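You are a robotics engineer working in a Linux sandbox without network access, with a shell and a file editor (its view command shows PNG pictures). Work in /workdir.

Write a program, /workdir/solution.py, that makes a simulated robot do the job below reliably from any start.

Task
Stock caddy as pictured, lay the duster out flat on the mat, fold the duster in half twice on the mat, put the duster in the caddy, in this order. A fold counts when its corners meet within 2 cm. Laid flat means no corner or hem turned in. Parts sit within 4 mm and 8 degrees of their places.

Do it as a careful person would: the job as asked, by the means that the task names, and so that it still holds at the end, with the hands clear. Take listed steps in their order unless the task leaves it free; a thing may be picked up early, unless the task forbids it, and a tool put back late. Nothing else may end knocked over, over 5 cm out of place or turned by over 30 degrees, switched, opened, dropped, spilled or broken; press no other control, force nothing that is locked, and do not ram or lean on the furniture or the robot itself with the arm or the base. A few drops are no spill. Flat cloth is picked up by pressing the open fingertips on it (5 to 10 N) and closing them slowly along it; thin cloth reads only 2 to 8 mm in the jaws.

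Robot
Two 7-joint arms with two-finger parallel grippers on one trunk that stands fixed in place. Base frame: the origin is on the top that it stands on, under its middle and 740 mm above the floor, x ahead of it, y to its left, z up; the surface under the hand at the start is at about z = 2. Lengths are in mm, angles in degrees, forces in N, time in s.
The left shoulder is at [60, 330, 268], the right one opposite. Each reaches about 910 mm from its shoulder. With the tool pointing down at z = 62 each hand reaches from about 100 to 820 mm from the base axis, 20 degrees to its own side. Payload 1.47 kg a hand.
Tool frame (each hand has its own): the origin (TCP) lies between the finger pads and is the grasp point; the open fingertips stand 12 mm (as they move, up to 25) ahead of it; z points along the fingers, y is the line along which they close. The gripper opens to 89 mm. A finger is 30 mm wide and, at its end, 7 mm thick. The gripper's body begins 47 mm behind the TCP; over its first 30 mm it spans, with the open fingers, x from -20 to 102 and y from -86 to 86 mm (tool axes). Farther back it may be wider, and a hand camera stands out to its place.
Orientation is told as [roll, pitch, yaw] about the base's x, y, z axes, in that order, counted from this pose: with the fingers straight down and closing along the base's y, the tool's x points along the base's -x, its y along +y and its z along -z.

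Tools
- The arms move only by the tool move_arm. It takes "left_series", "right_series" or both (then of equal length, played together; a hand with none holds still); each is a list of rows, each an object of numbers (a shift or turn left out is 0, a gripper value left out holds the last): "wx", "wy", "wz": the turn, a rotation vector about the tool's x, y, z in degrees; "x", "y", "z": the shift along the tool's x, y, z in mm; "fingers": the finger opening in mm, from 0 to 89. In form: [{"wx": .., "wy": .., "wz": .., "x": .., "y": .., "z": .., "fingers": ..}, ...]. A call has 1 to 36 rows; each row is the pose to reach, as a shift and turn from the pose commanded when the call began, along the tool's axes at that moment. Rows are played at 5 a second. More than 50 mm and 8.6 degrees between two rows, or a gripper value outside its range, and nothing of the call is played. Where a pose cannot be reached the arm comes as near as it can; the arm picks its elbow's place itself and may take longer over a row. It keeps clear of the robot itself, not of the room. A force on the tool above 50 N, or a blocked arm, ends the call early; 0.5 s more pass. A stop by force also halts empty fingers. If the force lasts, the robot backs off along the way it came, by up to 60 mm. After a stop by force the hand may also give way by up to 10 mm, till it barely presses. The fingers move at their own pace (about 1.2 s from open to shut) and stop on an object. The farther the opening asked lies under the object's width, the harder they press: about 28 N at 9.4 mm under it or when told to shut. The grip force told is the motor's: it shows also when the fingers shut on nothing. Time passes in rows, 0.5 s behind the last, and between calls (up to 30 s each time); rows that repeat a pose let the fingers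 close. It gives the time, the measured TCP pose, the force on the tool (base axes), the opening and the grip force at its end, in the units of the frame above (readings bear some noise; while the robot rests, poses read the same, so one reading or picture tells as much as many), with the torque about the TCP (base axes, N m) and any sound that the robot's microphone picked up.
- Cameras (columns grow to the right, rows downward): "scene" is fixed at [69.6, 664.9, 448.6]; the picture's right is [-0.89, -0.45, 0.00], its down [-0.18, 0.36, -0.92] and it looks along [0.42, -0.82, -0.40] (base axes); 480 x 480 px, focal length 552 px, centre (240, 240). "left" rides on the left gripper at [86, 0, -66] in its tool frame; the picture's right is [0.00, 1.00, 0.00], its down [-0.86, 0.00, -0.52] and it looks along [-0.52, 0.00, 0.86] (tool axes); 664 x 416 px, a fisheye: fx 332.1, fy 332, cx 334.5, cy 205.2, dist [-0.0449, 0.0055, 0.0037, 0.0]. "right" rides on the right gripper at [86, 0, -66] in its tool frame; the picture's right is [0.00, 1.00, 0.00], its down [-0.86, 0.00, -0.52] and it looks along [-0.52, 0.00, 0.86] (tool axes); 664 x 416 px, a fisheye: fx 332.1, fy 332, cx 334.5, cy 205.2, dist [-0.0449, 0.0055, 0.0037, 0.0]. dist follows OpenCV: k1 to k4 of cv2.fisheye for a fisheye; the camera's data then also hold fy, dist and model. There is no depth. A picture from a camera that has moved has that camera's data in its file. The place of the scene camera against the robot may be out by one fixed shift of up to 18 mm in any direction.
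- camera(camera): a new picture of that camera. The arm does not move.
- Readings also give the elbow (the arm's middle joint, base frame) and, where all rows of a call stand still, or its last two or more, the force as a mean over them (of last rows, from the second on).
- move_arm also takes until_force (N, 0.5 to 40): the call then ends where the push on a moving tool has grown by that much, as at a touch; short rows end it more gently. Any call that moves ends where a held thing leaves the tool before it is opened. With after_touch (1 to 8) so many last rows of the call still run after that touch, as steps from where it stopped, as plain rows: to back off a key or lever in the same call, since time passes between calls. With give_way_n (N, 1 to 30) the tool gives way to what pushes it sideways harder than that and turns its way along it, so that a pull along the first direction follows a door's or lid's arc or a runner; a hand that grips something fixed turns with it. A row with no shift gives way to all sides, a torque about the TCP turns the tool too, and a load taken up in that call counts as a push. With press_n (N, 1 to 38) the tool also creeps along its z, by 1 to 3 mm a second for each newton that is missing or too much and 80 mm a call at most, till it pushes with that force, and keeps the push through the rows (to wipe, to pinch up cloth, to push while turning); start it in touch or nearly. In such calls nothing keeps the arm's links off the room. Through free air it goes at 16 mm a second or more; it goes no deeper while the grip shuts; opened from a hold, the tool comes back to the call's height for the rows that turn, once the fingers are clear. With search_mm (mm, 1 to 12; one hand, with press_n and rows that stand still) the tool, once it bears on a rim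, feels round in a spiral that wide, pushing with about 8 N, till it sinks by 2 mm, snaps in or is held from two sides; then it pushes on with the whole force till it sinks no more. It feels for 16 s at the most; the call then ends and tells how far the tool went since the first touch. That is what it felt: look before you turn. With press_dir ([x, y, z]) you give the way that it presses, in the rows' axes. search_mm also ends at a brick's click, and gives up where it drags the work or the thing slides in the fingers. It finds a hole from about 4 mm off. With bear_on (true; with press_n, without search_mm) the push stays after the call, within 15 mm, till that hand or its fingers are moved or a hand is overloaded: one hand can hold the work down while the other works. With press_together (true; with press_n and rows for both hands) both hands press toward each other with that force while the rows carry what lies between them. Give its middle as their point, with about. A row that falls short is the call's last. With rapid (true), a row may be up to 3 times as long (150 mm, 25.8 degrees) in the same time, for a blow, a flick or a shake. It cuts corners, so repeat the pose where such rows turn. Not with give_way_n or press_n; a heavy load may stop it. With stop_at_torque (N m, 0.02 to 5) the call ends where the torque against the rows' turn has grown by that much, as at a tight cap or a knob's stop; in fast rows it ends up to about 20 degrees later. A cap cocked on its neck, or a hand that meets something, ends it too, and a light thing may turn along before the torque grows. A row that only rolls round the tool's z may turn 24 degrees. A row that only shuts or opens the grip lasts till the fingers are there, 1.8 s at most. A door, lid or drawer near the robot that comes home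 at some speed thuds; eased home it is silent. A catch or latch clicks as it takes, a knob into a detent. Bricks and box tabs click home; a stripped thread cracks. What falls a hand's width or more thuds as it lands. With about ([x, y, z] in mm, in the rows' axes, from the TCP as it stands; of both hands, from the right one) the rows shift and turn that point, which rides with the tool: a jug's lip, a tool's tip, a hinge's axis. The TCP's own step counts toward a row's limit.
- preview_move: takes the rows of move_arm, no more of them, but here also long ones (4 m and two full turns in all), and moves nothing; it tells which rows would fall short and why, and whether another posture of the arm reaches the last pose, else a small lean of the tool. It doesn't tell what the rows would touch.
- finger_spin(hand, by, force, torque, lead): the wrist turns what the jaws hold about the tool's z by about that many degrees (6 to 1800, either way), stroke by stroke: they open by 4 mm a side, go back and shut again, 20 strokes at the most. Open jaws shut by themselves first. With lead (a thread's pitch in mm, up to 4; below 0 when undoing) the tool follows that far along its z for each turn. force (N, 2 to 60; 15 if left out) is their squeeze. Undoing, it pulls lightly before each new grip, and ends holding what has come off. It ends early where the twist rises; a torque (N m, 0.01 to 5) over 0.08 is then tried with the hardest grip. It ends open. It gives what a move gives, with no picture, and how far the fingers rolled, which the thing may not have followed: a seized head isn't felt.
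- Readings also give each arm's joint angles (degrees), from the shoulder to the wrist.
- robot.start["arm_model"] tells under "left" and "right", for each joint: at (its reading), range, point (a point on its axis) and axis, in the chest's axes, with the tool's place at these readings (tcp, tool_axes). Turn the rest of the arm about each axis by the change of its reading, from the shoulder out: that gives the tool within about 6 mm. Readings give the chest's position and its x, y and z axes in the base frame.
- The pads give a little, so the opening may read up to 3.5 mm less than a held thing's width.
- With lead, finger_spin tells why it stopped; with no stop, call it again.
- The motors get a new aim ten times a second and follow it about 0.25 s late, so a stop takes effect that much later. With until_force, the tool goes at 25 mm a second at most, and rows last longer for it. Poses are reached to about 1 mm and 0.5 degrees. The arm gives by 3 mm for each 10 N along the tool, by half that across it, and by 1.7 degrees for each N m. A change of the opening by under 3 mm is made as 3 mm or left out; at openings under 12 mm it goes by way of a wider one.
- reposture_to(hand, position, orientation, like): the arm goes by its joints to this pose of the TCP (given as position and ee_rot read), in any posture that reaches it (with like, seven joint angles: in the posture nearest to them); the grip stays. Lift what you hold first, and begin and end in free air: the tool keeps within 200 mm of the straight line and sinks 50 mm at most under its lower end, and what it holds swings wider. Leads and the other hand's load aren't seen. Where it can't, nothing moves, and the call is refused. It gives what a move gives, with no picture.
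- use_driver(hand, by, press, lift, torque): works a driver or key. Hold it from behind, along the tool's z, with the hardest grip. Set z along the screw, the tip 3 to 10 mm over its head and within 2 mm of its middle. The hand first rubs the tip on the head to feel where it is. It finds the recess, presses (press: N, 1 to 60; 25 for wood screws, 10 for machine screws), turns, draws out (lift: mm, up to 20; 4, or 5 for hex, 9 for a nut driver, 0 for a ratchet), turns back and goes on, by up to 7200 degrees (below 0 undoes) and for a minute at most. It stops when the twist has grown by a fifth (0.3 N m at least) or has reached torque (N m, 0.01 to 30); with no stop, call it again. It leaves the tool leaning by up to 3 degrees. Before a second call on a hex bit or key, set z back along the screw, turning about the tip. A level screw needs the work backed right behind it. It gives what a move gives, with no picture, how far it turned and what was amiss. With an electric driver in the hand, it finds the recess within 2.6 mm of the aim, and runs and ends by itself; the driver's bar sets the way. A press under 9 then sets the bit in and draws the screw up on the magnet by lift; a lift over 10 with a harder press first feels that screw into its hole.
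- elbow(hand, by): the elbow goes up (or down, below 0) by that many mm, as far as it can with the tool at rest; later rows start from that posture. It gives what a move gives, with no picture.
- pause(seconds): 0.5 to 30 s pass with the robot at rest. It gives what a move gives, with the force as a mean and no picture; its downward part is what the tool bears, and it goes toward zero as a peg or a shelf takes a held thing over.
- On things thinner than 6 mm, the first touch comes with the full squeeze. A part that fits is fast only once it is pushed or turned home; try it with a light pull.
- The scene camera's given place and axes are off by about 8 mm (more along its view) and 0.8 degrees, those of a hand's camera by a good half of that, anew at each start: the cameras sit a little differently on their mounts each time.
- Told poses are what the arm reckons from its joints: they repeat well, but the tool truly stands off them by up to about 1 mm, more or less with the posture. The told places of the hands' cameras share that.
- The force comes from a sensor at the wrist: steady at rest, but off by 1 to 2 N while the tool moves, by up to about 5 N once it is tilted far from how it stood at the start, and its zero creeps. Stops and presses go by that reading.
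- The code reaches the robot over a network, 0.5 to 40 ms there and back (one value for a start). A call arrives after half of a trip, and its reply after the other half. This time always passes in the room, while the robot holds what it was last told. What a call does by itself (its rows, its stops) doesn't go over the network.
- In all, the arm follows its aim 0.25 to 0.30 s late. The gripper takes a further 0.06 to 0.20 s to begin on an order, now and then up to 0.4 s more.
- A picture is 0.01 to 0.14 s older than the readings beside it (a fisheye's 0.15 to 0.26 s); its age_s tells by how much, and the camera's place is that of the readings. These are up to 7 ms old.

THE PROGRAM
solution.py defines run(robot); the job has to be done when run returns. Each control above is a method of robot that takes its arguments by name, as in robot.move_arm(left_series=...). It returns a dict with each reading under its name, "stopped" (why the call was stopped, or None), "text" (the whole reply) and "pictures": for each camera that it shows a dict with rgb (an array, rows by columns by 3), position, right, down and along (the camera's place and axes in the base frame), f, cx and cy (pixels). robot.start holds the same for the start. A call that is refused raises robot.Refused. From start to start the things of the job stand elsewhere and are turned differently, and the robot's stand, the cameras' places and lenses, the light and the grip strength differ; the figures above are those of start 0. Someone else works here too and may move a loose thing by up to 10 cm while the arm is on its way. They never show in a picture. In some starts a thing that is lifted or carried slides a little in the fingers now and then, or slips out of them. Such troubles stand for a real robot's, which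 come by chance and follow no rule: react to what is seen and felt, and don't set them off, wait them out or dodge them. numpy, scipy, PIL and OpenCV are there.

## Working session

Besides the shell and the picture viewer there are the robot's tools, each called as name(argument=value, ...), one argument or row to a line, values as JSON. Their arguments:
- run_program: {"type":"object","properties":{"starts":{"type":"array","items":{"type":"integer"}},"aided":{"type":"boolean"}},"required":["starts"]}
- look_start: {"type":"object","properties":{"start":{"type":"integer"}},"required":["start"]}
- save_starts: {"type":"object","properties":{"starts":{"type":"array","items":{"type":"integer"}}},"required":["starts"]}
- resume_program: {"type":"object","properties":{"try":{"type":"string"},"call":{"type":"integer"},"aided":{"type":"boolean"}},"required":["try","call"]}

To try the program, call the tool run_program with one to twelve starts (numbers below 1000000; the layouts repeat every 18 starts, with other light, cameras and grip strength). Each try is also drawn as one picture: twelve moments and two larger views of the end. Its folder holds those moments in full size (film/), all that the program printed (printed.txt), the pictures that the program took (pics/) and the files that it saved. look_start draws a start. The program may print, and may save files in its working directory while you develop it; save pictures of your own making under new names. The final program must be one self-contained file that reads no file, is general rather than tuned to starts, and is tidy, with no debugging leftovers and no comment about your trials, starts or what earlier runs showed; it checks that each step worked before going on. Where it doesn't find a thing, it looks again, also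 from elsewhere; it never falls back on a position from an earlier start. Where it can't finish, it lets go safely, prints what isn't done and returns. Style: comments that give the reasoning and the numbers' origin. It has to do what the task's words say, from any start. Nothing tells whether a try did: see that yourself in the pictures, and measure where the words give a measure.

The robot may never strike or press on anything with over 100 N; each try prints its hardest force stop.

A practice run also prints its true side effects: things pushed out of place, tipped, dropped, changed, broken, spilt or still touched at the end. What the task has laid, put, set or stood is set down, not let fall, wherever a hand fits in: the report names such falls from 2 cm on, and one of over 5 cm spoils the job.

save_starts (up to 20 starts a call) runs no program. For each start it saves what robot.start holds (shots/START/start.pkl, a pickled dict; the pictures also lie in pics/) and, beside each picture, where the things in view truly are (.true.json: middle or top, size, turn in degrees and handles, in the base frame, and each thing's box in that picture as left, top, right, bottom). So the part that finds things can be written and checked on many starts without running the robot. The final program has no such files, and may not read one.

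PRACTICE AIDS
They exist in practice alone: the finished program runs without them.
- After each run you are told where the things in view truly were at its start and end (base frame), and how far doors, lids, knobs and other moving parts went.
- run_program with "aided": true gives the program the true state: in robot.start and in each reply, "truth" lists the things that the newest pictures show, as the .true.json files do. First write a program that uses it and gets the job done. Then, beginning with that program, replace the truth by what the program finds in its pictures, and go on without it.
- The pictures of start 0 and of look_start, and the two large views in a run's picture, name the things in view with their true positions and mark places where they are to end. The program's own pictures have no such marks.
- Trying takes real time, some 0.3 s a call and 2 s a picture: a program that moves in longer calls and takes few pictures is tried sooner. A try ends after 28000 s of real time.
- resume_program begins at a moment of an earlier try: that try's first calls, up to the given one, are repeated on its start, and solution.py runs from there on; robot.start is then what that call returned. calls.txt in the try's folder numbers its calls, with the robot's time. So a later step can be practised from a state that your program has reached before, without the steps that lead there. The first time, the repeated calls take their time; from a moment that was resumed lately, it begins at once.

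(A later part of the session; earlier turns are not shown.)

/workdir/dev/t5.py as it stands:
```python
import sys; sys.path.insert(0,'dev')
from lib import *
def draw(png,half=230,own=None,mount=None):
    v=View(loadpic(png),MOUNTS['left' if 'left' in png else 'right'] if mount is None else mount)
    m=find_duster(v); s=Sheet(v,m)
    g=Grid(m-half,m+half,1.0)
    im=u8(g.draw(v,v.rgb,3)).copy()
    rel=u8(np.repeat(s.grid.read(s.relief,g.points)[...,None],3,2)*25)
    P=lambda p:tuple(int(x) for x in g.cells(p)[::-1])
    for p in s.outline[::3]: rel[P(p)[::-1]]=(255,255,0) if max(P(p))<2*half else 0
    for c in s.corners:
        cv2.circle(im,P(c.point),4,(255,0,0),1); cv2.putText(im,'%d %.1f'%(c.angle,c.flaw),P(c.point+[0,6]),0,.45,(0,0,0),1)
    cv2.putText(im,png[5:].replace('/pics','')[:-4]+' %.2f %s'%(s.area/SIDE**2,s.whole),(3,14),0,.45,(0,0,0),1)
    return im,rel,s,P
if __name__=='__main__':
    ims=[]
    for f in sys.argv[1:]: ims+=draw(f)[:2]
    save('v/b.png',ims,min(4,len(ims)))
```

```bash
cd /workdir; cat dev/p2_view.py dev/p3_fix.py dev/p4_items.py
```

```text
# ---------------------------------------------------------------------------------------------
# Pictures
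# ---------------------------------------------------------------------------------------------

class View:
    """A picture from a hand's fisheye camera.

    `mount` is how that camera sits off its told place: a shift and a turn in its own axes.
    The array is shared by all views of the hand, so a calibration corrects earlier views too.
    """

    def __init__(self, picture, mount, opening=OPEN):
        self.data = picture
        self.mount = mount
        self.told_axes = Rotation.from_matrix(
            np.column_stack([picture[k] for k in ("right", "down", "along")])).as_matrix()
        self.rgb = self.balanced(picture["rgb"])
        self.hue, self.sat, self.val = cv2.split(
            cv2.cvtColor(cv2.GaussianBlur(self.rgb, (0, 0), 0.8), cv2.COLOR_RGB2HSV))
        self.usable = self.usable_pixels(opening)

    @staticmethod
    def balanced(rgb):
        """Take out cast and exposure: the table, the largest pale area, becomes a grey of 0.7."""
        rgb = rgb.astype(np.float32)
        sample = cv2.blur(rgb, (5, 5))[::4, ::4].reshape(-1, 3)
        sample = sample[sample.max(1) > 0.55 * np.percentile(sample.max(1), 95)]
        spread = np.ptp(sample, axis=1) / sample.max(1)
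        pale = sample[spread <= max(0.22, np.percentile(spread, 5))]
        spread = np.ptp(pale, axis=1) / pale.max(1)
        return rgb * (0.7 / np.median(pale[spread <= np.percentile(spread, 60)], axis=0)).astype(np.float32)

    def usable_pixels(self, opening):
        """All but the dark rim of the lens and the hand's own fingers."""
        rows, columns = self.val.shape
        v, u = np.mgrid[:rows, :columns]
        usable = (np.hypot(u - self.data["cx"], v - self.data["cy"]) < 1.02 * self.data["f"]).astype(np.uint8)
        to_camera = turn([0.0, CAMERA_TILT, 0.0]).T @ turn([0.0, 0.0, 90.0])
        for side in (-1, 1):
            # The finger, and behind it its linkage, as boxes 3 mm larger than life.
            tip = tip_reach(opening)
            for out, front, back in ((13, tip + 3, tip - 45), (45, tip - 32, -60)):
                box = np.array([[x, side * (opening / 2 + y), z] for x in (-18, 0, 18)
                                for y in (-4, out) for z in (front, back)])
                outline = self.pixels((box - CAMERA_AT) @ to_camera - self.mount[:3])
                cv2.fillConvexPoly(usable, cv2.convexHull(outline.astype(np.int32)), 0)
        usable[-12:] = 0
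        return usable > 0

    @property
    def axes(self):
        return self.told_axes @ turn(self.mount[3:])

    @property
    def position(self):
        return self.data["position"] + self.told_axes @ self.mount[:3]

    def bend(self, angle):
        """OpenCV's fisheye model: the picture's radius, in focal lengths, for a ray's angle."""
        return angle * np.polyval([*self.data["dist"][::-1], 1.0], angle ** 2)

    def pixels(self, local):
        side = np.hypot(local[..., 0], local[..., 1]) + 1e-9
        scale = self.bend(np.minimum(np.arctan2(side, local[..., 2]), 1.5)) / side
        return (local[..., :2] * scale[..., None] * [self.data["f"], self.data["fy"]]
                + [self.data["cx"], self.data["cy"]])

    def project(self, points):
        return self.pixels((np.asarray(points, float) - self.position) @ self.axes)

    def rays(self, pixels):
        flat = (np.asarray(pixels, float) - [self.data["cx"], self.data["cy"]]) / [self.data["f"], self.data["fy"]]
        angles = np.linspace(0, 1.5, 600)
        angle = np.interp(np.linalg.norm(flat, axis=-1), self.bend(angles), angles)[..., None]
        return np.concatenate([unit(flat) * np.sin(angle), np.cos(angle)], -1) @ self.axes.T

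    def on_level(self, pixels, z):
        """Where the pixels' rays meet the level plane at height z."""
        rays, eye = self.rays(pixels), self.position
        return eye[:2] + rays[..., :2] * ((eye[2] - z) / np.maximum(-rays[..., 2], 1e-3))[..., None]

    def sample(self, image, points):
        """The image's values at points in space; 0 outside it."""
        pixels = self.project(points).astype(np.float32)
        grid = pixels.reshape(-1, pixels.shape[-2], 2)
        values = cv2.remap(np.asarray(image, np.float32), grid, None, cv2.INTER_LINEAR)
        return values.reshape(pixels.shape[:-1] + np.shape(image)[2:])

    def sees(self, points):
        return self.sample(self.usable, points) > 0.99

    def colour(self, hue, sat=(0.0, 1.0), val=(0.0, 9.0)):
        """The mask of the pixels within these ranges; a range of hues may run past 360."""
        return (((self.hue - hue[0]) % 360 <= hue[1] - hue[0]) & (self.sat >= sat[0]) & (self.sat <= sat[1])
                & (self.val >= val[0]) & (self.val <= val[1]) & self.usable)

    def edges(self, image, points, outward, reach):
        """Where `image` rises most steeply within `reach` of each point, going outward.

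        Gives those places, and the rise over two pixels there (0 where it can't be seen).
        """
        pixel = dist(self.position, points.mean(0)) / self.data["f"]
        steps = np.arange(-reach - 2 * pixel, reach + 2.1 * pixel, pixel / 2)
        lines = points[:, None] + steps[:, None] * outward[:, None]
        slope = 4 * ndimage.gaussian_filter1d(self.sample(image, lines), 2.0, axis=1, order=1, mode="nearest")
        best = 3 + slope[:, 3:-3].argmax(1)
        before, peak, after = (slope[np.arange(len(best)), best + k] for k in (-1, 0, 1))
        fine = np.clip(0.5 * (before - after) / np.minimum(before - 2 * peak + after, -1e-9), -1, 1)
        found = points + (steps[best] + fine * pixel / 2)[:, None] * outward
        return found, np.where(self.sees(lines).all(1) & (peak >= before) & (peak >= after), peak, 0.0)


class Grid:
    """A map of a level rectangle: rows run along x, columns along y."""

    def __init__(self, low, high, cell):
        self.low, self.cell = np.array(low, float), cell
        self.points = np.stack(np.meshgrid(*(np.arange(a, b, cell) for a, b in zip(low, high)), indexing="ij"), -1)

    def draw(self, view, image, z):
        return view.sample(image, at_height(self.points, z))

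    def place(self, cells):
        return self.low + self.cell * np.asarray(cells, float)

    def cells(self, points):
        return (np.asarray(points, float)[..., :2] - self.low) / self.cell

    def read(self, image, points):
        cells = np.moveaxis(self.cells(points), -1, 0)
        return ndimage.map_coordinates(np.asarray(image, np.float32), cells, order=1)

    def outline(self, mask):
        """The outline of the mask's largest patch, as points."""
        contours = cv2.findContours(mask.astype(np.uint8), cv2.RETR_EXTERNAL, cv2.CHAIN_APPROX_NONE)[0]
        return self.place(max(contours, key=cv2.contourArea)[:, 0, ::-1])


def patches(mask, least):
    """The mask's connected patches of at least so many cells, largest first."""
    labels, count = ndimage.label(mask)
    sizes = np.bincount(labels.ravel(), minlength=count + 1)[1:]
    return [labels == k + 1 for k in np.argsort(-sizes) if sizes[k] >= least]


class Frame(namedtuple("Frame", "x y angle")):
    """Where a thing lies on the table: its own x points away from the robot, its y to the left."""

    def world(self, local):
        local = np.asarray(local, float)
        along = bearing(self.angle)
        return np.array([self.x, self.y]) + local[..., :1] * along + local[..., 1:2] * leftward(along)

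    def local(self, points):
        offset = np.asarray(points, float)[..., :2] - [self.x, self.y]
        along = bearing(self.angle)
        return np.stack([offset @ along, offset @ leftward(along)], -1)


# ---------------------------------------------------------------------------------------------
# The mat, the caddy and the cameras' mounts
# ---------------------------------------------------------------------------------------------

TABLE = Grid((-100, -900), (900, 700), 3.0)
MAT_SIZE = np.array([346.0, 356.0])
MAT_Z = 2.0
# The caddy, about the middle of its row of holes. Its dimensions were measured in pictures.
CADDY_TOP = 30.0
CADDY_FLOOR = 4.0
HOLE_Y = np.array([90.0, 46.0, -3.0, -50.5, -91.0])
HOLE_RADIUS = np.array([16.75, 12.75, 21.75, 11.75, 14.75])
TRAY_MIDDLE = np.array([-126.0, 0.0])


def mat_mask(view):
    return view.colour((190, 230), sat=(0.22, 0.75), val=(0.2, 1.1))


def caddy_mask(view):
    return view.colour((150, 195), sat=(0.18, 1.0), val=(0.03, 0.7))


def find_mat(view):
    """The mat as the large blue patch of the right size, or None."""
    for patch in patches(TABLE.draw(view, mat_mask(view), MAT_Z) > 0.5, 0.6 * MAT_SIZE.prod() / TABLE.cell ** 2):
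        patch = ndimage.binary_opening(patch, iterations=4)
        centre, size, angle = cv2.minAreaRect(TABLE.outline(patch).astype(np.float32))
        if np.abs(np.array(size) - MAT_SIZE.mean()).max() < 30:
            return Frame(*centre, wrap(angle, period=90))
    return None


def mat_rim(view, mat, reach):
    """Pixels on the mat's rim."""
    spread = np.linspace(-0.45, 0.45, 30)[:, None]
    sides = [np.array(s, float) for s in ((1, 0), (0, 1), (-1, 0), (0, -1))]
    local = np.vstack([(side / 2 + spread * leftward(side)) * MAT_SIZE for side in sides])
    outward = at_height(Frame(0, 0, mat.angle).world(np.repeat(sides, len(spread), 0)), 0.0)
    found, rise = view.edges(view.rgb[..., 0], at_height(mat.world(local), MAT_Z), outward, reach)
    blue = mat_mask(view)
    clean = (view.sample(blue, found - 6 * outward) > 0.9) & (view.sample(view.sat, found + 6 * outward) < 0.2)
    return view.project(found[(rise > 0.04) & clean])


def off_mat_rim(view, pixels, mat):
    """How far outside the mat the pixels' rays pass; a side that faces the camera ends at its foot."""
    return np.min([(np.abs(mat.local(view.on_level(pixels, z))) - MAT_SIZE / 2).max(1) for z in (0, MAT_Z)], axis=0)


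def hole_places(caddy):
    return caddy.world(np.column_stack([np.zeros(5), HOLE_Y]))


def find_caddy(view, filled=()):
    """The caddy by its pattern of dark holes in a green top, or None. Filled holes are left out."""
    green = ndimage.binary_closing(TABLE.draw(view, caddy_mask(view), CADDY_TOP) > 0.5, iterations=2)
    bright = np.log(np.maximum(view.rgb[..., 1], 0.02))
    ring = np.array([bearing(a) for a in range(0, 360, 30)])
    best_score, best = 0.0, None
    for patch in patches(green, 15000 / TABLE.cell ** 2)[:3]:
        outline = TABLE.outline(patch)
        grid = Grid(outline.min(0) - 20, outline.max(0) + 20, 2.0)
        if max(grid.points.shape) > 300:
            continue
        level = grid.draw(view, bright, CADDY_TOP)
        known = grid.draw(view, caddy_mask(view) | (view.usable & (view.val < 0.15)), CADDY_TOP) > 0.5
        darker = []  # per hole: how much darker it is just inside such a rim than just outside
        for radius in HOLE_RADIUS:
            inner, outer = (grid.points + ring[:, None, None] * (radius + k) for k in (-3, 3))
            step = np.clip(grid.read(level, outer) - grid.read(level, inner), -0.5, 0.5)
            darker.append((step * grid.read(known, outer) * grid.read(known, inner)).mean(0))
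        side = cv2.minAreaRect(outline.astype(np.float32))[2]
        for angle in (side + quarter + fine for quarter in range(0, 360, 90) for fine in range(-6, 7, 2)):
            score = np.mean([grid.read(darker[k], grid.points + HOLE_Y[k] * leftward(bearing(angle)))
                             for k in range(5) if k not in filled], axis=0)
            cell = np.unravel_index(score.argmax(), score.shape)
            if score[cell] > best_score:
                best_score, best = score[cell], Frame(*grid.place(cell), wrap(angle))
    return best if best_score > 0.25 else None


def hole_rims(view, caddy, reach, filled=()):
    """Pixels on the rims of the empty holes, and the hole that each belongs to."""
    ring = np.array([[*bearing(a), 0.0] for a in range(0, 360, 10)])
    pixels, holes = [], []
    for k, middle in enumerate(at_height(hole_places(caddy), CADDY_TOP)):
        if k not in filled:
            found, rise = view.edges(view.rgb[..., 1], middle + HOLE_RADIUS[k] * ring, ring, reach)
            clean = (rise > 0.02) & (view.sample(caddy_mask(view), found + 2.5 * ring) > 0.9)
            pixels.append(view.project(found)[clean])
            holes += [k] * clean.sum()
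    return np.vstack(pixels), np.array(holes, int)


def off_hole_rims(view, rims, caddy):
    pixels, holes = rims
    return np.linalg.norm(view.on_level(pixels, CADDY_TOP) - hole_places(caddy)[holes], axis=1) - HOLE_RADIUS[holes]


def softened(errors, scale):
    """Errors for a least squares fit in which those beyond `scale` count only linearly."""
    return errors * np.sqrt(2 / (1 + np.sqrt(1 + (errors / scale) ** 2)))


def calibrate(mount, mat, mat_views, caddy, caddy_views=()):
    """Fit a camera's mount, with the mat and the caddy, to views from different yaws and tilts.

    A shift of the camera turns with the hand while the things stay, which tells the two apart.
    The last parameter is how far blur and shade move the mat's rim outward.
    """
    spread = np.array([4.0, 4.0, 4.0, 0.45, 0.45, 0.45])  # the mount's stated uncertainty
    for reach in (14.0, 5.0, 2.5):
        rims = [mat_rim(view, mat, reach + 2) for view in mat_views]
        holes = [hole_rims(view, caddy, reach) for view in caddy_views]

        def errors(p):
            mount[:] = p[:6]
            # The mat is seen from farther off than the holes, so its points weigh less.
            seen = [0.5 * (off_mat_rim(v, r, Frame(*p[6:9])) - p[12]) for v, r in zip(mat_views, rims)]
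            seen += [off_hole_rims(v, r, Frame(*p[9:12])) for v, r in zip(caddy_views, holes)]
            return np.concatenate([p[:6] / spread, [p[12] / 0.3], softened(np.concatenate(seen), 0.3)])

        fit = least_squares(errors, [*mount, *mat, *caddy, 0.0])
        mount[:] = fit.x[:6]
        mat, caddy = Frame(*fit.x[6:9]), Frame(*fit.x[9:12])
    log('calib',fit.x,len(fit.fun),np.median(np.abs(fit.fun)))  #DBG
    if len(fit.fun) < 60 or np.median(np.abs(fit.fun)) > 0.6:
        raise Trouble("a camera's views don't agree")
    return mat, caddy


# ---------------------------------------------------------------------------------------------
# Finding the five items
# ---------------------------------------------------------------------------------------------

# Ranges of hue, saturation and value after white balance. The lower bounds of saturation lie
# about halfway between a colour and what it is seen against, so that patches keep their size.
COLOURS = {
    "blue": ((198, 226), (0.49, 1.0), (0.2, 9.0)),
    "green": ((85, 150), (0.2, 1.0), (0.15, 9.0)),
    "red": ((345, 375), (0.42, 1.0), (0.15, 9.0)),
    "tan": ((27, 47), (0.24, 0.52), (0.35, 9.0)),
    "purple": ((242, 295), (0.22, 1.0), (0.15, 9.0)),
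    "black": ((0, 360), (0.0, 0.3), (0.0, 0.33)),
}

# Each item is a solid of revolution: its parts from the foot up as (colour, outline), an outline
# being (height, radius) pairs measured in side views. The first coloured part is looked for first.
# The fingertips go down to `grip`: above the caddy's top when the item is home, and under 70 mm
# below the item's top, where the gripper's body begins.
Item = namedtuple("Item", "name hole width height grip parts")
ITEMS = (  # in the leaflet's order; being tallest first, none stands in the way of the gripper's body
    Item("screen spray", 0, 32.0, 116.0, 52.0, (
        (None, ((0, 16), (27, 16))), ("blue", ((27, 16), (74, 16))),
        (None, ((74, 16), (79, 16), (90, 9))), ("blue", ((90, 10), (116, 10))))),
    Item("swab tube", 1, 25.0, 90.0, 48.0, (
        ("green", ((0, 12), (76, 12))), (None, ((76, 12.5), (90, 12.5))))),
    Item("air blower", 2, 42.0, 108.0, 33.0, (
        ("red", ((0, 15), (5, 19), (13, 21), (38, 21), (52, 17), (65, 8))),
        ("black", ((65, 6.5), (73, 6.5))), ("black", ((73, 3.6), (108, 2))))),
    Item("keyboard brush", 3, 22.0, 96.0, 33.0, (
        ("black", ((0, 11), (56, 11))), (None, ((56, 10.5), (68, 9.5))),
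        ("tan", ((68, 9), (86, 12), (96, 8))))),
    Item("putty pot", 4, 28.0, 60.0, 32.0, (
        ("purple", ((0, 14), (47, 14))), ("black", ((47, 14.5), (60, 14.5))))),
)

Sighting = namedtuple("Sighting", "foot axis score")


class ItemFit:
    """Compares an item's model, drawn as a view would show it, with the view's colours."""

    ZOOM = 3  # the model is drawn finer than the picture, to be placed within a pixel

    def __init__(self, view, item):
        self.view, self.item = view, item
        self.colours = sorted({colour for colour, _ in item.parts if colour})
        self.masks = [cv2.GaussianBlur(view.colour(*COLOURS[c]).astype(np.float32), (0, 0), 0.7)
                      for c in self.colours]

    def outlines(self, foot, axis):
        """The parts' colours and outlines in the picture, the farthest part first."""
        across = unit(np.cross(axis, UP if abs(axis[2]) < 0.7 else [1.0, 0.0, 0.0]))
        ring = np.array([bearing(a) for a in range(0, 360, 15)]) @ [across, np.cross(axis, across)]
        eye = (self.view.position - foot) @ axis
        parts = sorted(self.item.parts, key=lambda part: -abs(np.mean(part[1], 0)[0] - eye))
        return [(colour, self.view.project(np.vstack([foot + z * axis + r * ring for z, r in outline])))
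                for colour, outline in parts]

    def window(self, foot, axis, margin):
        """Cut out the picture round a pose of the model; false if little of it is in view."""
        pixels = np.vstack([outline for _, outline in self.outlines(foot, axis)])
        margin = margin * self.view.data["f"] / dist(self.view.position, foot)
        self.low = np.maximum(pixels.min(0) - margin, 0).astype(int)
        high = np.minimum(pixels.max(0) + margin, self.view.val.shape[::-1]).astype(int)
        if (high - self.low).min() < 4:
            return False
        cut = np.s_[self.low[1]:high[1], self.low[0]:high[0]]
        self.known, *self.seen = (cv2.resize(image[cut].astype(np.float32), None, fx=self.ZOOM, fy=self.ZOOM)
                                  for image in (self.view.usable, *self.masks))
        return self.view.sees(foot + np.linspace(0, self.item.height, 8)[:, None] * axis).mean() > 0.6

    def score(self, foot, axis):
        """The overlap of model and picture, as intersection over union, averaged over the colours."""
        drawn = np.zeros(self.known.shape, np.uint8)
        for colour, outline in self.outlines(foot, axis):
            corners = cv2.convexHull((((outline - self.low + 0.5) * self.ZOOM - 0.5) * 16).astype(np.int32))
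            cv2.fillConvexPoly(drawn, corners, self.colours.index(colour) + 1 if colour else 0, shift=4)
        overlaps = []
        for k, seen in enumerate(self.seen):
            model = drawn == k + 1
            both = seen[model].sum()
            overlaps.append(both / (self.known[model].sum() + seen.sum() - both + 1.0))
        return float(np.mean(overlaps))

    def refine(self, pose_of, start, steps):
        """The best pose near `start`; pose_of turns the parameters into foot and axis."""
        best, steps = np.array(start, float), np.array(steps, float)
        for margin, scale in ((14.0, 1.0), (5.0, 0.25)):
            if not self.window(*pose_of(best), margin):
                return Sighting(*pose_of(best), 0.0)
            simplex = best + np.vstack([np.zeros(len(best)), np.diag(steps * scale)])
            fit = minimize(lambda p: -self.score(*pose_of(p)), best, method="Nelder-Mead",
                           options={"initial_simplex": simplex, "xatol": 0.4 * scale, "fatol": 1.0, "maxfev": 70})
            best = fit.x
        return Sighting(*pose_of(best), -fit.fun)

    def key_patches(self):
        """The patches of the item's telling colour: their pixels, and the height of such a part."""
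        colour = next(colour for colour, _ in self.item.parts if colour not in (None, "black"))
        heights = [z for c, outline in self.item.parts if c == colour for z, _ in outline]
        mask = cv2.dilate((self.masks[self.colours.index(colour)] > 0.5).astype(np.uint8), np.ones((3, 3)))
        for patch in patches(mask, 40)[:8]:
            yield np.argwhere(patch)[:, ::-1], np.mean(heights)


def find_standing(view, item, allowed, floor=lambda xy: 0.0):
    """Where the item stands in this view, among the places that `allowed` accepts; or None."""
    fit = ItemFit(view, item)
    guesses = []
    for pixels, height in fit.key_patches():
        for z in (height - 25, height, height + 25):
            foot = at_height(view.on_level(pixels.mean(0), z), 0.0)
            if allowed(foot) and fit.window(foot, UP, 14.0):
                guesses.append((fit.score(foot, UP), foot))
    guesses.sort(key=lambda guess: -guess[0])
    found = [fit.refine(lambda p, z=floor(foot): (at_height(p, z), UP), foot[:2], (6, 6))
             for score, foot in guesses[:3] if score > 0.1]
    return max(found, key=lambda s: s.score, default=None)
```

```bash
cd /workdir; cat dev/p5_bench.py dev/p6_stock.py dev/dbg.py; cat dev/e6.py dev/c6.py
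```

```text
# ---------------------------------------------------------------------------------------------
# The workbench: looking round, and keeping clear of what stands there
# ---------------------------------------------------------------------------------------------

# The leaflet stands behind the mat and the wall behind that; figures in the mat's frame, measured
# in pictures. The leaflet's width allows for its standing 60 mm to either side.
LEAFLET_FOOT, LEAFLET_LEAN, LEAFLET_TOP = 192.0, 0.5, 270.0
LEAFLET_SIDES = (-275.0, 220.0)
WALL = 390.0
MAST_RADIUS, ARM_RADIUS = 85.0, 100.0  # with the distance that the robot keeps from itself
NEAREST, FARTHEST = 185.0, 700.0       # the reach from an arm's base with the fingers down
TRAVEL_Z = 300.0                       # a TCP this high has the whole hand above the leaflet


def hand_points(pose, opening):
    """Points on the outside of a hand: fingers, linkage, body, camera and wrist."""
    tip, half = tip_reach(opening), opening / 2
    slabs = [((-15, 0, 15), half, tip), ((-15, 0, 15), half + 8, tip), ((-15, 0, 15), half + 14, tip - 18),
             ((-18, 0, 18), half + 28, tip - 38), ((-20, 20), half + 42, -47), ((-42, 42), 55, -77),
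             ((70, 102), 25, -47), ((115,), 25, -90), ((-45, 45), 35, -200)]
    local = np.array([[x, side * y, z] for xs, y, z in slabs for x in xs for side in (-1, 1)])
    return pose.position + local @ pose.axes.T


class Bench:
    """What the robot knows of its workbench, and its means of looking at it."""

    def __init__(self, robot):
        self.arms = Arms(robot)
        self.mounts = {h: np.zeros(6) for h in HANDS}
        self.mat = self.caddy = None

    def look(self, *hands):
        """New views. A picture is up to 0.26 s older than its pose, so the arms come to rest first."""
        self.arms.call("pause", seconds=0.5)
        views = [View(self.arms.robot.camera(camera=h)["pictures"][h], self.mounts[h], self.arms.opening(h))
                 for h in hands]
        return views[0] if len(views) == 1 else views

    def room(self, hand, points):
        """How far points are from the wall, the leaflet, the mast and the arms' columns."""
        x, y = self.mat.local(points).T
        z = points[:, 2]
        leaflet = np.max([0.9 * (LEAFLET_FOOT + LEAFLET_LEAN * z - x), z - LEAFLET_TOP,
                          LEAFLET_SIDES[0] - y, y - LEAFLET_SIDES[1]], axis=0)
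        columns = [np.linalg.norm(points[:, :2] - base, axis=1) - ARM_RADIUS for base in self.arms.base.values()]
        return float(np.min([WALL - x, leaflet, np.linalg.norm(points[:, :2], axis=1) - MAST_RADIUS, *columns]))

    def transit_height(self, hand, goal, least=160.0):
        """The lowest height from which the hand's way to a goal passes the leaflet."""
        now, goal = self.arms.aim[hand], self.arms.unwound(hand, goal)
        for height in np.arange(least, TRAVEL_Z + 30, 20.0):
            way = [now.toward(goal, share).at_z(height) for share in np.linspace(0, 1, 15)]
            room = [self.room(hand, hand_points(pose, OPEN)) for pose in way]
            if min(room) >= min(20.0, room[0], room[-1]):
                return height
        return TRAVEL_Z + 30

    def travel(self, hand, goal, height, **options):
        """Up to a height, across, and down to the goal."""
        now = self.arms.aim[hand]
        way = [now.at_z(max(height, now.position[2])), goal.at_z(max(height, goal.position[2])), goal]
        self.arms.go(hand, *way, **options)

    def parking(self, hand):
        """A pose out of the other hand's way."""
        side = 1 if hand == "left" else -1
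        return Pose([360.0, 480.0 * side, TRAVEL_Z + 30], 150.0 * side)

    def park(self, hand):
        goal = self.parking(hand)
        if dist(self.arms.aim[hand].position, goal.position) > 10:
            self.travel(hand, goal._replace(yaw=self.arms.aim[hand].yaw) if self.arms.wrist(
                hand, goal.position, self.arms.aim[hand].yaw) < 140 else goal, 200.0)

    def survey(self):
        """Find the mat and the caddy and calibrate both cameras; gives the left camera's views."""
        arms = self.arms
        arms.go_both({h: [arms.aim[h].at_z(max(arms.aim[h].position[2], TRAVEL_Z + 30))] for h in HANDS}, fingers=OPEN)
        mat = caddy = None
        for place, yaw in (((380, -310, 520), -90), ((380, -400, 500), -100), ((420, -220, 520), -120)):
            arms.go_both({"left": [camera_pose((400, 150, 480), 90)], "right": [camera_pose(place, yaw)]})
            left, right = ([view] for view in self.look(*HANDS))
            mat, caddy = mat or find_mat(right[0]), caddy or find_caddy(right[0])
            if mat and caddy:
                break
        else:
            raise Trouble("the mat and the caddy were not found")
        # Different yaws, heights and tilts separate the mount's six figures from one another.
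        for yaw, tilt, height, aside in ((180, 20, 300, (60, 230)), (270, 8, 360, (20, 330)), (270, 25, 250, (0, 200))):
            holes = at_height(caddy.world((0, 0)), height - 30)
            over_holes = camera_pose(holes + at_height(bearing(-yaw) * (tilt - CAMERA_TILT) * 3, 0.0), -yaw, tilt)
            arms.go_both({"left": [camera_pose(at_height(mat.world(aside), height + 50), yaw, tilt)],
                          "right": [over_holes]})
            for views, view in zip((left, right), self.look(*HANDS)):
                views.append(view)
        self.mat, self.caddy = calibrate(self.mounts["right"], mat, right, caddy, right[1:])
        calibrate(self.mounts["left"], self.mat, left, self.caddy)
        return left


# ---------------------------------------------------------------------------------------------
# Stocking the caddy
# ---------------------------------------------------------------------------------------------

CARRY_Z = 135.0   # a carried item's foot passes 15 mm over the tallest item in the caddy
JAW_PLAY = 18.0   # the jaws come down this much wider than the item
GOOD_FIT = 0.42   # the overlap from which a sighting counts; true ones reach 0.5 to 0.9


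class Stocker:
    """Brings each item to its hole. The right hand does it; the left passes on what is too far."""

    def __init__(self, bench, views):
        self.bench, self.arms = bench, bench.arms
        self.filled = set()
        self.seen = {}
        self.note(views)

    def floor(self, point):
        return MAT_Z if (np.abs(self.bench.mat.local(point)) < MAT_SIZE / 2).all() else 0.0

    def open_table(self, point):
        """Whether a loose item can be there: not in the leaflet, which shows look-alikes, nor the caddy."""
        x, y = self.bench.mat.local(point)
        in_leaflet = x > LEAFLET_FOOT and LEAFLET_SIDES[0] < y < LEAFLET_SIDES[1] - 40
        in_caddy = dist(self.bench.caddy.local(point)[:1], 0) < 35 and abs(self.bench.caddy.local(point)[1]) < 115
        return x < WALL and not in_leaflet and not in_caddy and min(
            self.arms.radius(h, point) for h in HANDS) < FARTHEST + 100

    def loose(self):
        return [item for item in ITEMS if item.hole not in self.filled]

    def note(self, views):
        """Take the best sighting of each loose item in these views; gives the items seen."""
        fresh = {}
        for item in self.loose():
            found = [find_standing(view, item, self.open_table, self.floor) for view in views]
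            best = max((s for s in found if s), key=lambda s: s.score, default=None)
            if best and best.score > GOOD_FIT:
                fresh[item] = best
        self.seen.update(fresh)
        return fresh

    def search(self, item):
        """Look over the table from several sides until the item shows."""
        self.seen.pop(item, None)
        mat = self.bench.mat
        for hand, aside, yaw in (("right", (60, 60), -270), ("left", (60, 620), 270), ("left", (-20, 380), 20),
                                 ("left", (220, 400), 180), ("right", (60, -60), -180), ("right", (0, -200), -90)):
            self.bench.park("left" if hand == "right" else "right")
            self.bench.travel(hand, camera_pose(at_height(mat.world(aside), 400.0), yaw, 8.0), TRAVEL_Z, fingers=OPEN)
            if item in self.note([self.bench.look(hand)]):
                return
        raise Trouble(f"the {item.name} was not found")

    def grasp_pose(self, item, foot, yaw):
        return Pose(foot + UP * (item.grip + tip_reach(item.width)), yaw)

    def clearance(self, hand, item, pose):
        """The room that the open hand has at a grasp, from the furniture and the other items."""
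        points = hand_points(pose, item.width + JAW_PLAY)
        room = self.bench.room(hand, points)
        for other in self.loose():
            if other != item and other in self.seen:
                aside = np.linalg.norm(points[:, :2] - self.seen[other].foot[:2], axis=1) - other.width / 2
                room = min(room, np.maximum(aside, points[:, 2] - other.height).min())
        return room

    def plan_grasp(self, item, keep=None):
        """The hand and the pose that take the item with most room; `keep` is a (hand, yaw) to prefer."""
        foot = self.seen[item].foot
        options = []
        for hand in HANDS:
            radius = self.arms.radius(hand, foot)
            if not NEAREST < radius < FARTHEST + (15 if hand == "left" else -15):
                continue
            for yaw in [*range(-360, 360, 10), *([keep[1]] if keep else [])]:
                wrist = self.arms.wrist(hand, foot, yaw)
                if wrist < WRIST_RANGE and abs(yaw - self.arms.mid_yaw(hand, foot)) <= 180:
                    pose = self.grasp_pose(item, foot, yaw)
                    room = self.clearance(hand, item, pose)
                    # More than 15 mm of room is of no use; then the right hand, which saves passing
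                    # the item on, and a yaw near the one at the caddy decide.
                    merit = min(room, 15.0) + 8 * (hand == "right") + 5 * ((hand, yaw) == keep)
                    options.append((merit - abs(abs(yaw) - 240) / 100 - max(wrist - 140, 0) / 5, room, hand, pose))
        _, room, hand, pose = max(options, key=lambda option: option[0], default=(0, -99, None, None))
        if room < -3:
            raise Trouble(f"no hand can get at the {item.name}")
        return hand, pose

    def pick(self, item):
        """Take the item, looking once more from just above it; gives the hand that holds it."""
        arms, keep = self.arms, None
        for _ in range(6):
            if item not in self.seen:
                self.search(item)
            hand, grasp = self.plan_grasp(item, keep)
            if keep != (hand, grasp.yaw) or dist(grasp.position[:2], arms.aim[hand].position[:2]) > 8:
                keep = hand, grasp.yaw
                self.bench.park("left" if hand == "right" else "right")
                hover = grasp.at_z(max(i.height for i in self.loose()) + 40)
                self.bench.travel(hand, hover, self.bench.transit_height(hand, hover), fingers=OPEN)
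                if item not in self.note([self.bench.look(hand)]):
                    del self.seen[item]
                log('hover',item.name,hand,round(grasp.yaw),'room %.0f'%self.clearance(hand,item,grasp),self.seen.get(item),(truth(arms,item.name) or {}).get('centre'))  #DBG
                continue
            arms.go(hand, grasp.at_z(arms.aim[hand].position[2]), fingers=item.width + JAW_PLAY)
            arms.go(hand, grasp, step=20.0)
            show(arms,hand,'down')  #DBG
            arms.set_fingers([hand], item.width - 12)
            show(arms,hand,'shut')  #DBG
            del self.seen[item]
            if abs(arms.opening(hand) - item.width) < 8:
                return hand
            arms.set_fingers([hand], item.width + JAW_PLAY)
            arms.go(hand, grasp.moved(UP * CARRY_Z))
            keep = None
        raise Trouble(f"the {item.name} could not be taken")

    def carry(self, hand, item, goal):
        """Lift the item and bring it over a goal, a grasp pose."""
        above = goal.at_z(self.grasp_pose(item, UP * CARRY_Z, 0).position[2])
        self.bench.travel(hand, above, self.bench.transit_height(hand, above, above.position[2]), step=35.0)
        if abs(self.arms.opening(hand) - item.width) > 9:
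            raise Trouble(f"the {item.name} slipped out")

    def let_go(self, hand, item):
        self.arms.set_fingers([hand], item.width + JAW_PLAY)
        self.arms.go(hand, self.arms.aim[hand].at_z(item.height + 60))

    def pass_on(self, item):
        """The left hand stands the item on the mat, where both hands have room."""
        foot = at_height(self.bench.mat.world((50, 110)), MAT_Z)
        yaw = wrap(self.arms.aim["left"].yaw, self.arms.mid_yaw("left", foot))
        goal = self.grasp_pose(item, foot, np.clip(yaw, -20, 280))
        if self.bench.room("left", hand_points(goal, OPEN)) < 20:
            goal = goal._replace(yaw=90.0 if yaw < 180 else 270.0)
        self.carry("left", item, goal)
        self.arms.go("left", goal.moved(UP * 15))
        self.arms.follow({"left": [goal.moved(UP * -8)]}, step=5.0, until_force=3.0)
        show(self.arms,'left','stood')  #DBG
        self.let_go("left", item)
        self.seen[item] = Sighting(foot, UP, 1.0)

    def check_caddy(self, view):
        """Correct the caddy's place by the rims of its empty holes; false if they are not there."""
        caddy = self.bench.caddy
        for reach in (4.0, 2.0):
            rims = hole_rims(view, caddy, reach, self.filled)
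            if len(rims[1]) < 14:
                return False
            fit = least_squares(lambda p: softened(off_hole_rims(view, rims, Frame(*p, caddy.angle)), 0.3), caddy[:2])
            caddy = Frame(*fit.x, caddy.angle)
        log('caddy',np.array(caddy)-self.bench.caddy,len(rims[1]),np.median(np.abs(fit.fun)))  #DBG
        if np.median(np.abs(fit.fun)) > 0.4:
            return False
        self.bench.caddy = caddy
        return True

    def seat_pose(self, item):
        """The jaws close across the row of holes, and the camera is on the side of the empty ones."""
        caddy = self.bench.caddy
        return self.grasp_pose(item, at_height(hole_places(caddy)[item.hole], CADDY_FLOOR), caddy.angle + 90)

    def insert(self, item):
        arms = self.arms
        self.carry("right", item, self.seat_pose(item))
        view = self.bench.look("right")
        self.check_caddy(view)
        seat = self.seat_pose(item)
        depth = CADDY_TOP - CADDY_FLOOR
        arms.go("right", seat.moved(UP * (depth + 10)), step=30.0)
        show(arms,'right','over %s'%seat.position.round(1))  #DBG
        arms.follow({"right": [seat.moved(UP * -6)]}, step=5.0, until_force=4.0)
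        show(arms,'right','touch')  #DBG
        if arms.pose("right").position[2] > seat.position[2] + 3:
            reply = arms.press(["right"], [{"z": 0.0}] * 3, 8.0, search_mm=4.0)
            log([l for l in reply['text'].split('\n') if not l.startswith(('left','right_','chest','t:'))])  #DBG
            show(arms,'right','searched')  #DBG
        self.let_go("right", item)
        log('END',truth(arms,item.name))  #DBG

    def stock(self):
        for item in ITEMS:
            while self.pick(item) == "left":
                self.pass_on(item)
            self.insert(item)
            self.filled.add(item.hole)


import json, time, pickle
T0=time.time()
def log(*a):
    with open('log.txt','a') as f: print('[%4.0f]'%(time.time()-T0),*a,file=f)
def truth(arms,n):
    r=None
    for t in arms.reading.get('truth',[]):
        if t['name']==n: r=t
    return r
def show(arms,h,tag=''):
    L=arms.reading; log(tag,'t=%.1f'%L['t'],h,L[h+'_position'],L[h+'_ee_rot'],'F',L[h+'_force'],'open',L[h+'_opening'],L[h+'_finger_force'],'q',[int(v) for v in L[h+'_joint angles']],arms.stopped or '')
def dus(arms,tag=''):
    d=truth(arms,'duster')
    if d: log(tag,'t=%.0f'%arms.reading['t'],'own',[[int(v) for v in c] for c in d['own_corners']],'open',d['lies_open'],'top',d['top_z'],{k:v for k,v in d.items() if k not in('name','own_corners','corners','lies_open','top_z','box','centre')} or '')
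np.set_printoptions(precision=2,suppress=True,linewidth=250,legacy='1.25')
def resumed(robot,mounts=None,mat=None,caddy=None):
    if 'arm_model' not in robot.start:
        robot.start['arm_model']={'left':{'point':[[60,330,0]]},'right':{'point':[[60,-330,0]]}}
    b=Bench(robot)
    b.mounts['left'][:]=[4.2,-1.46,1.71,-.18,.27,.17]; b.mounts['right'][:]=[7.41,3.21,3.9,-.55,-.43,.15]
    b.mat=Frame(347,-150,0); b.caddy=Frame(410,-484,0)
    return b
def own(arms): return np.array(truth(arms,'duster')['own_corners'])
def xpinch(a,hands,poses,opening,force=7,rows=None,above=40):
    a.go_both({h:[p.at_z(tip_reach(opening)+p.position[2]+above)] for h,p in zip(hands,poses)},fingers=opening)
    a.go_both({h:[p.at_z(tip_reach(opening)+p.position[2]+6)] for h,p in zip(hands,poses)})
    a.follow({h:[p.at_z(tip_reach(opening)-4)] for h,p in zip(hands,poses)},step=5,until_force=3.0)
    for h in hands: show(a,h,'touch')
    a.press(hands,[{'fingers':float(f)} for f in (rows or [opening,opening*.75,opening*.5,opening*.25,0,0])],force)
    for h in hands: show(a,h,'pinched')
    dus(a)
def xlook(b,c,hand='left',yaw=270,z=450):
    a=b.arms
    other='right' if hand=='left' else 'left'
    p=camera_pose([*(np.array(c[:2])-bearing(yaw+180)*50),z],yaw)
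    a.go_both({h:[a.aim[h].at_z(max(a.aim[h].position[2],200))] for h in HANDS})
    a.go_both({hand:[p],other:[Pose([350,-380 if other=='right' else 420,330],a.aim[other].yaw)]},fingers=89)
    v=b.look(hand); s=Sheet(v,find_duster(v)); dus(a,'LOOK area %.0f'%s.area)
    log([(c.point.round(),round(c.angle),round(c.flaw,1)) for c in s.corners])
    return s
def xpinch2(a,poses,opening,force=7,rows=None,above=40):
    a.go_both({h:[p.at_z(max(150,a.aim[h].position[2])),p.at_z(tip_reach(opening)+p.position[2]+8)] for h,p in poses.items()},fingers=opening)
    a.follow({h:[p.at_z(tip_reach(opening)-4)] for h,p in poses.items()},step=5,until_force=3.0)
    for h in poses: show(a,h,'touch')
    a.press(list(poses),[{'fingers':float(f)} for f in (rows or [opening,opening*.5,0,0])],force)
    for h in poses: show(a,h,'pinched')
    dus(a)
def pair(a,mid,u,w,z,yaws,leans=None):
    "u: from the left hand to the right"
    return {h:Pose([*(np.array(mid)+s*w/2*np.array(u)),z],yaws[h],(leans or {}).get(h,(0,0))) for h,s in zip(HANDS,(-1,1))}
def ways(*ps): return {h:[p[h] for p in ps] for h in ps[0]}
def elbows(a,hands=HANDS):
    for h in hands:
        t=a.reading['t']; e=a.reading[h+'_elbow']
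        r=a.call('elbow',hand=h,by=150.0); a.aim[h]=a.pose(h); show(a,h,'elbow %s -> %s %.1fs'%(e,r[h+'_elbow'],r['t']-t))
def leant(p,direction,angle,tip=25.0):
    "the fingers point toward direction; the tips stay"
    q=Pose(p.position,p.yaw,lean_toward(direction,angle))
    return q.moved(tip*(p.axes[:,2]-q.axes[:,2]))
def xlook1(b,c,hand,yaw,z=450):
    a=b.arms
    p=camera_pose([*(np.array(c[:2])-bearing(yaw+180)*50),z],yaw)
    a.go(hand,a.aim[hand].at_z(max(a.aim[hand].position[2],200)),p,fingers=89)
    v=b.look(hand); s=Sheet(v,find_duster(v)); dus(a,'LOOK area %.0f'%s.area)
    log([(c.point.round(),round(c.angle),round(c.flaw,1)) for c in s.corners])
    return s
def inward(s,c): return unit(unit(s.at(c.index+25)-c.point)+unit(s.at(c.index-25)-c.point))

def xslide(f,moves,force=3.0,step=10.0,hold=0):
    "moves: {hand:(from,to,yaw)}"
    a=f.arms
    G={h:a.unwound(h,Pose([*m[0],SHUT_Z],m[2])) for h,m in moves.items()}
    for h,g in G.items():
        f.move(h,g.at_z(90),least=90,fingers=0); a.square_up(h)
    a.go_both({h:[g.moved(UP*8)] for h,g in G.items()})
    for h,g in G.items(): a.follow({h:[g.moved(UP*-8)]},step=5.0,until_force=2.0)
    n=int(max(dist(m[0],m[1]) for m in moves.values())/step)+1
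    series={h+'_series':a.rows(h,[a.aim[h].moved(at_height((np.array(m[1])-m[0])*min(k/n,1),0.)) for k in range(0,n+1+hold)]) for h,m in moves.items()}
    a.call('move_arm',**series,press_n=force)
    for h in moves: a.aim[h]=a.pose(h); show(a,h,'slid')
    dus(a)
    a.go_both({h:[a.aim[h].at_z(90)] for h in moves}); dus(a,'up')
def xsweep(f,h,p,q,yaw,hover=4.0,press=5.0):
    a=f.arms
    g=a.unwound(h,Pose([*p,SHUT_Z+hover],yaw))
    f.move(h,g,least=90,fingers=0)
    a.go(h,g.at([*q,SHUT_Z+hover]),step=10); dus(a,'swept')
    if press:
        a.press([h],[{}]*8,press); show(a,h,'ironed'); dus(a)
    a.go(h,a.aim[h].at_z(90)); dus(a,'up')
def run(robot):
    b=Bench(robot)
    views=b.survey(); log('t',b.arms.reading['t'],b.mounts,b.mat,b.caddy)
    s=Stocker(b,views)
    for it,v in s.seen.items(): log(it.name,(v.foot[:2]-truth(b.arms,it.name)['centre'][:2]).round(1),round(v.score,2))
    s.stock()
    pickle.dump((b.mounts,tuple(b.mat),tuple(b.caddy)),open('state.pkl','wb'))
def run(robot):
    b=resumed(robot); a=b.arms; f=Spreader(b)
    b.park('left'); a.square_up('left')
    s=f.look('right',(200,190),350)
    c=min(s.corners,key=lambda c:dist(c.point,(280,258)))
    b.park('left')
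    for k in range(3):
        f.pinch({'right':f.corner_grip('right',c)})
        s=f.trail()
        A=a.aim['right'].position[:2]
        c=max(s.corners,key=lambda c:dist(c.point,A)); log('diag',dist(c.point,A))
        if dist(c.point,A)>335: break
        f.release(['right']); b.park('left')
    s=f.hang_askew(s,c)
    A=a.aim['right'].position[:2]
    c=min(s.corners,key=lambda c:dist(c.point,A+250*bearing(36))); log('side',dist(c.point,A))
    f.pinch({'left':f.corner_grip('left',c)})
    f.lay_on_mat()
    b.park('right')
    f.look('left',(362,-130))
```

View /workdir/v/b.png

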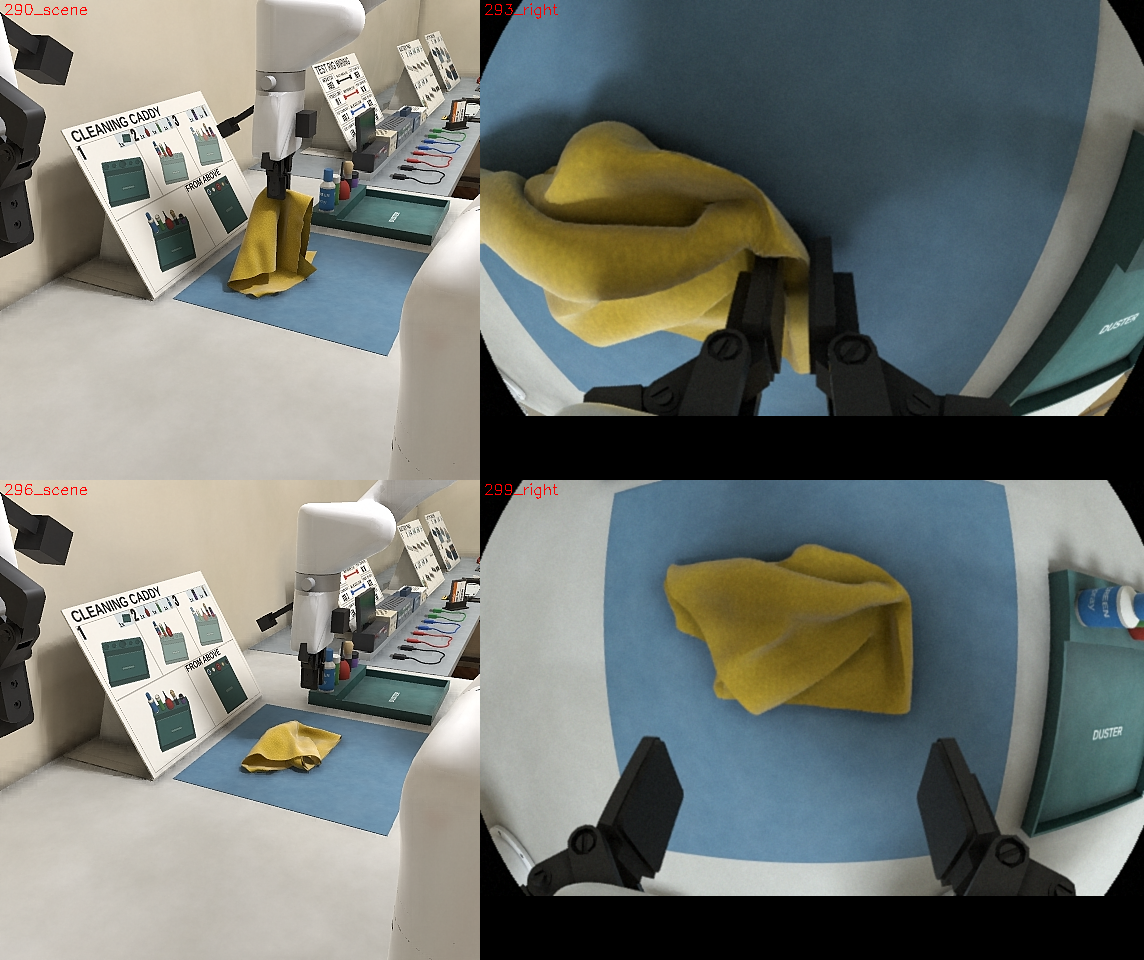

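View /workdir/start0/pics/000_scene.png

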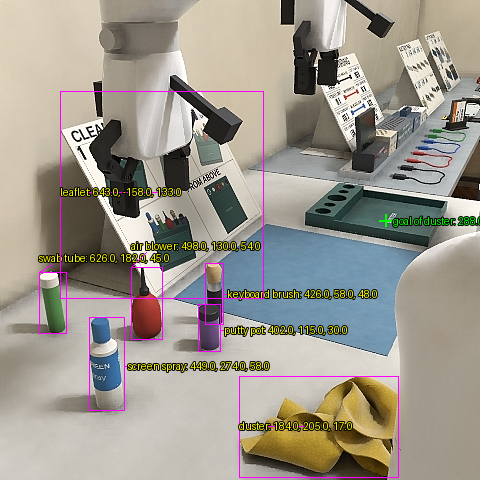

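```bash
cd /workdir; cut -c1-250 runs/038_start0/log.txt; cut -c1-250 runs/034_start0/log.txt; cat dev/c13.py; cat dev/t6.py; ls runs
```

```text
[  63] level {'right': -0.2} [7.3]
[  87] pinched 4.9s t=439.0 right [406.4, -119.1, 28.7] [-0.2, 0.0, -179.9] F [-0.5, -0.8, 7.9] open 10.5 28.1 q [27, 10, 4, 142, -1, 26, 32] 
[  93] eased t=440.5 right [405.2, -119.4, 30.1] [-0.1, -0.2, -179.9] F [-0.2, 0.1, 0.8] open 10.1 27.6 q [27, 10, 4, 142, -1, 27, 32] 
[  93]  t=440 own [[349, -250, 7], [354, -18, 2], [357, 12, 3], [344, -230, 3]] open 0.45 top 26.0 
[ 102] top t 443 [[373, -238, 5], [397, -43, 2], [364, -117, 17], [357, -130, 33]] AB 113 DC 82 AD 196 BC 22 AC 122 BD 101 top 163.0
[ 118] down t 447 [[398, -200, 5], [409, -53, 2], [331, -87, 11], [333, -104, 4]] AB 116 DC 86 AD 147 BC 18 AC 132 BD 92 top 51.0
[ 125] opened t 449 [[398, -199, 5], [409, -53, 2], [330, -86, 7], [331, -103, 4]] AB 117 DC 86 AD 146 BC 17 AC 132 BD 93 top 50.0
[ 127] up t 450 [[398, -199, 4], [409, -53, 2], [330, -85, 7], [331, -103, 4]] AB 117 DC 85 AD 146 BC 18 AC 133 BD 93 top 50.0
[ 133] LOOK area 0.25 t=454 own [[398, -199, 4], [409, -53, 2], [330, -85, 7], [331, -103, 4]] open 0.24 top 50.0 
[ 133] [(array([ 315., -228.]), 86, 1.2), (array([ 444., -153.]), 135, 4.6), (array([432., -37.]), 81, 3.4), (array([334., -82.]), 122, 3.9)]
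[  66] top t=406 own [[336, -248, 30], [344, 17, 23], [332, 46, 36], [336, -228, 27]] open 0.08 top 163.0 
[  75] top t=408 own [[304, -268, 31], [317, -4, 24], [306, 25, 36], [304, -248, 28]] open 0.1 top 163.0 
[  77]  t=408.4 left [300.3, -8.3, 174.9] [0.1, 0.0, 90.2] F [0.4, 0.6, -0.4] open 2.1 25.6 q [37, -6, 17, 133, 2, 53, -37] 
[  77]  t=408.4 right [300.1, -241.7, 175.6] [0.0, 0.4, 90.1] F [0.1, 0.1, 0.5] open 2.3 26.5 q [12, -42, 7, 160, 5, 61, 105] 
[  93] down t=412 own [[348, -266, 7], [350, -4, 2], [357, 29, 2], [342, -246, 2]] open 0.5 top 21.0 
[ 104] opened t=414 own [[348, -266, 7], [350, -4, 2], [356, 28, 2], [342, -246, 2]] open 0.51 top 17.0 
[ 108] up t=415 own [[348, -266, 7], [350, -4, 2], [356, 28, 2], [342, -246, 2]] open 0.52 top 15.0 
[ 116] LOOK area 0.51 t=422 own [[348, -266, 7], [350, -4, 2], [356, 28, 2], [342, -246, 2]] open 0.52 top 15.0 
[ 116] [(array([ 350., -263.]), 96, 1.2), (array([ 478., -254.]), 88, 0.5), (array([477.,  16.]), 91, 0.5), (array([363.,  24.]), 122, 3.6)]
def tilted(f,mid,z,w,Y,ang,lean=True):
    P=f.both(mid,z,90,w*np.cos(np.radians(ang)),Y)
    return {h:Pose(P[h].position+UP*s*w/2*np.sin(np.radians(ang)),Y[h]) for h,s in zip(HANDS,(1,-1))}
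def off(a,tag):
    o=own(a); log(tag,'A-B',o[0]-o[3],'D-C',o[1]-o[2],'mid y',o[:,1].mean())
def run(robot):
    b=resumed(robot); a=b.arms; f=Spreader(b)
    w=f.span(); Y={h:a.aim[h].yaw for h in HANDS}
    f.carry(f.both((320,-115),200,90,w,Y),step=25); off(a,'top')
    for ang in (15,-15,25,-25,-8):
        f.carry(tilted(f,(320,-115),220,w,Y,ang),step=25); off(a,'tilt %d'%ang)
        f.carry(tilted(f,(320,-115),220,w,Y,0),step=25); off(a,'level')
    f.carry(*(f.both((x,-125),z,90,w,Y) for x,z in ((300,175),(330,145),(440,45),(465,33))),step=20); off(a,'down')
    a.set_fingers(HANDS,20)
    a.go_both({h:[a.aim[h].at_z(130)] for h in HANDS}); dus(a,'up')
    b.park('right'); f.look('left',(390,-125),350)
import sys; sys.path.insert(0,'dev')
from t5 import *
R=sys.argv[1]; ims=[]
fs=sorted(glob.glob(R+'/pics/*.png'))
if len(sys.argv)>2: fs=[f for f in fs if int(os.path.basename(f)[:3])>=int(sys.argv[2])]
for f in fs:
    if 'scene' in f: im=cv2.resize(cv2.imread(f)[:,:,::-1],(400,400),interpolation=cv2.INTER_AREA); cv2.putText(im,os.path.basename(f),(3,14),0,.45,(255,0,0),1); ims.append(im)
    else:
        try: ims.append(draw(f,200)[0])
        except Exception as e: pass
ims=ims[-12:]
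if ims: save("v/a.png",ims,min(4,len(ims)))
002_start1
003_start0
004_start0
005_start0
005_start1
005_start9
006_start0
006_start1
006_start12
006_start2
006_start3
006_start4
006_start8
006_start9
007_start0
008_start0
008_start4
009_start0
010_start0
011_start0
012_start0
013_start0
014_start0
015_start0
016_start0
017_start0
018_start0
019_start0
020_start0
021_start0
022_start0
023_start0
024_start0
025_start0
026_start0
027_start0
028_start0
029_start0
030_start0
031_start0
032_start0
033_start0
034_start0
035_start0
036_start0
037_start0
038_start0
```

```bash
cd /workdir; ls runs/038_start0 runs/038_start0/film runs/038_start0/pics | head -60; tail -20 runs/038_start0/calls.txt | cut -c1-260; cat runs/038_start0/pics/293_right.json | head -c 1500
```

```text
runs/038_start0:
calls.txt
film
film.png
log.txt
pics
printed.txt
solution.py

runs/038_start0/film:
00_404s.png
01_404s.png
02_425s.png
03_425s.png
04_425s.png
05_443s.png
06_443s.png
07_450s.png
08_450s.png
09_450s.png
10_454s.png
11_454s.png

runs/038_start0/pics:
279_left.json
279_left.png
290_scene.json
290_scene.png
293_right.json
293_right.png
296_scene.json
296_scene.png
299_right.json
299_right.png
233 421.5 s camera
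234 425.2 s move_arm
235 429.1 s move_arm
236 430.2 s move_arm
237 431.2 s pause
238 432.9 s move_arm
239 434.1 s move_arm
240 439.0 s move_arm
241 440.5 s move_arm
242 442.6 s move_arm
243 442.7 s camera
244 446.8 s move_arm
245 447.8 s pause
246 447.8 s camera
247 448.8 s move_arm
248 449.9 s move_arm
249 449.9 s camera
250 452.7 s move_arm
251 453.8 s pause
252 453.8 s camera
{"position": [464.5, -215.0, 100.4], "right": [-0.0002, -1.0, 0.0011], "down": [-0.8578, 0.0007, 0.514], "along": [-0.514, -0.0009, -0.8577], "f": 332.1, "cx": 334.5, "cy": 205.2, "fy": 332.0, "dist": [-0.0449, 0.0055, 0.0037, 0.0], "model": "fisheye", "age_s": 0.201}
```

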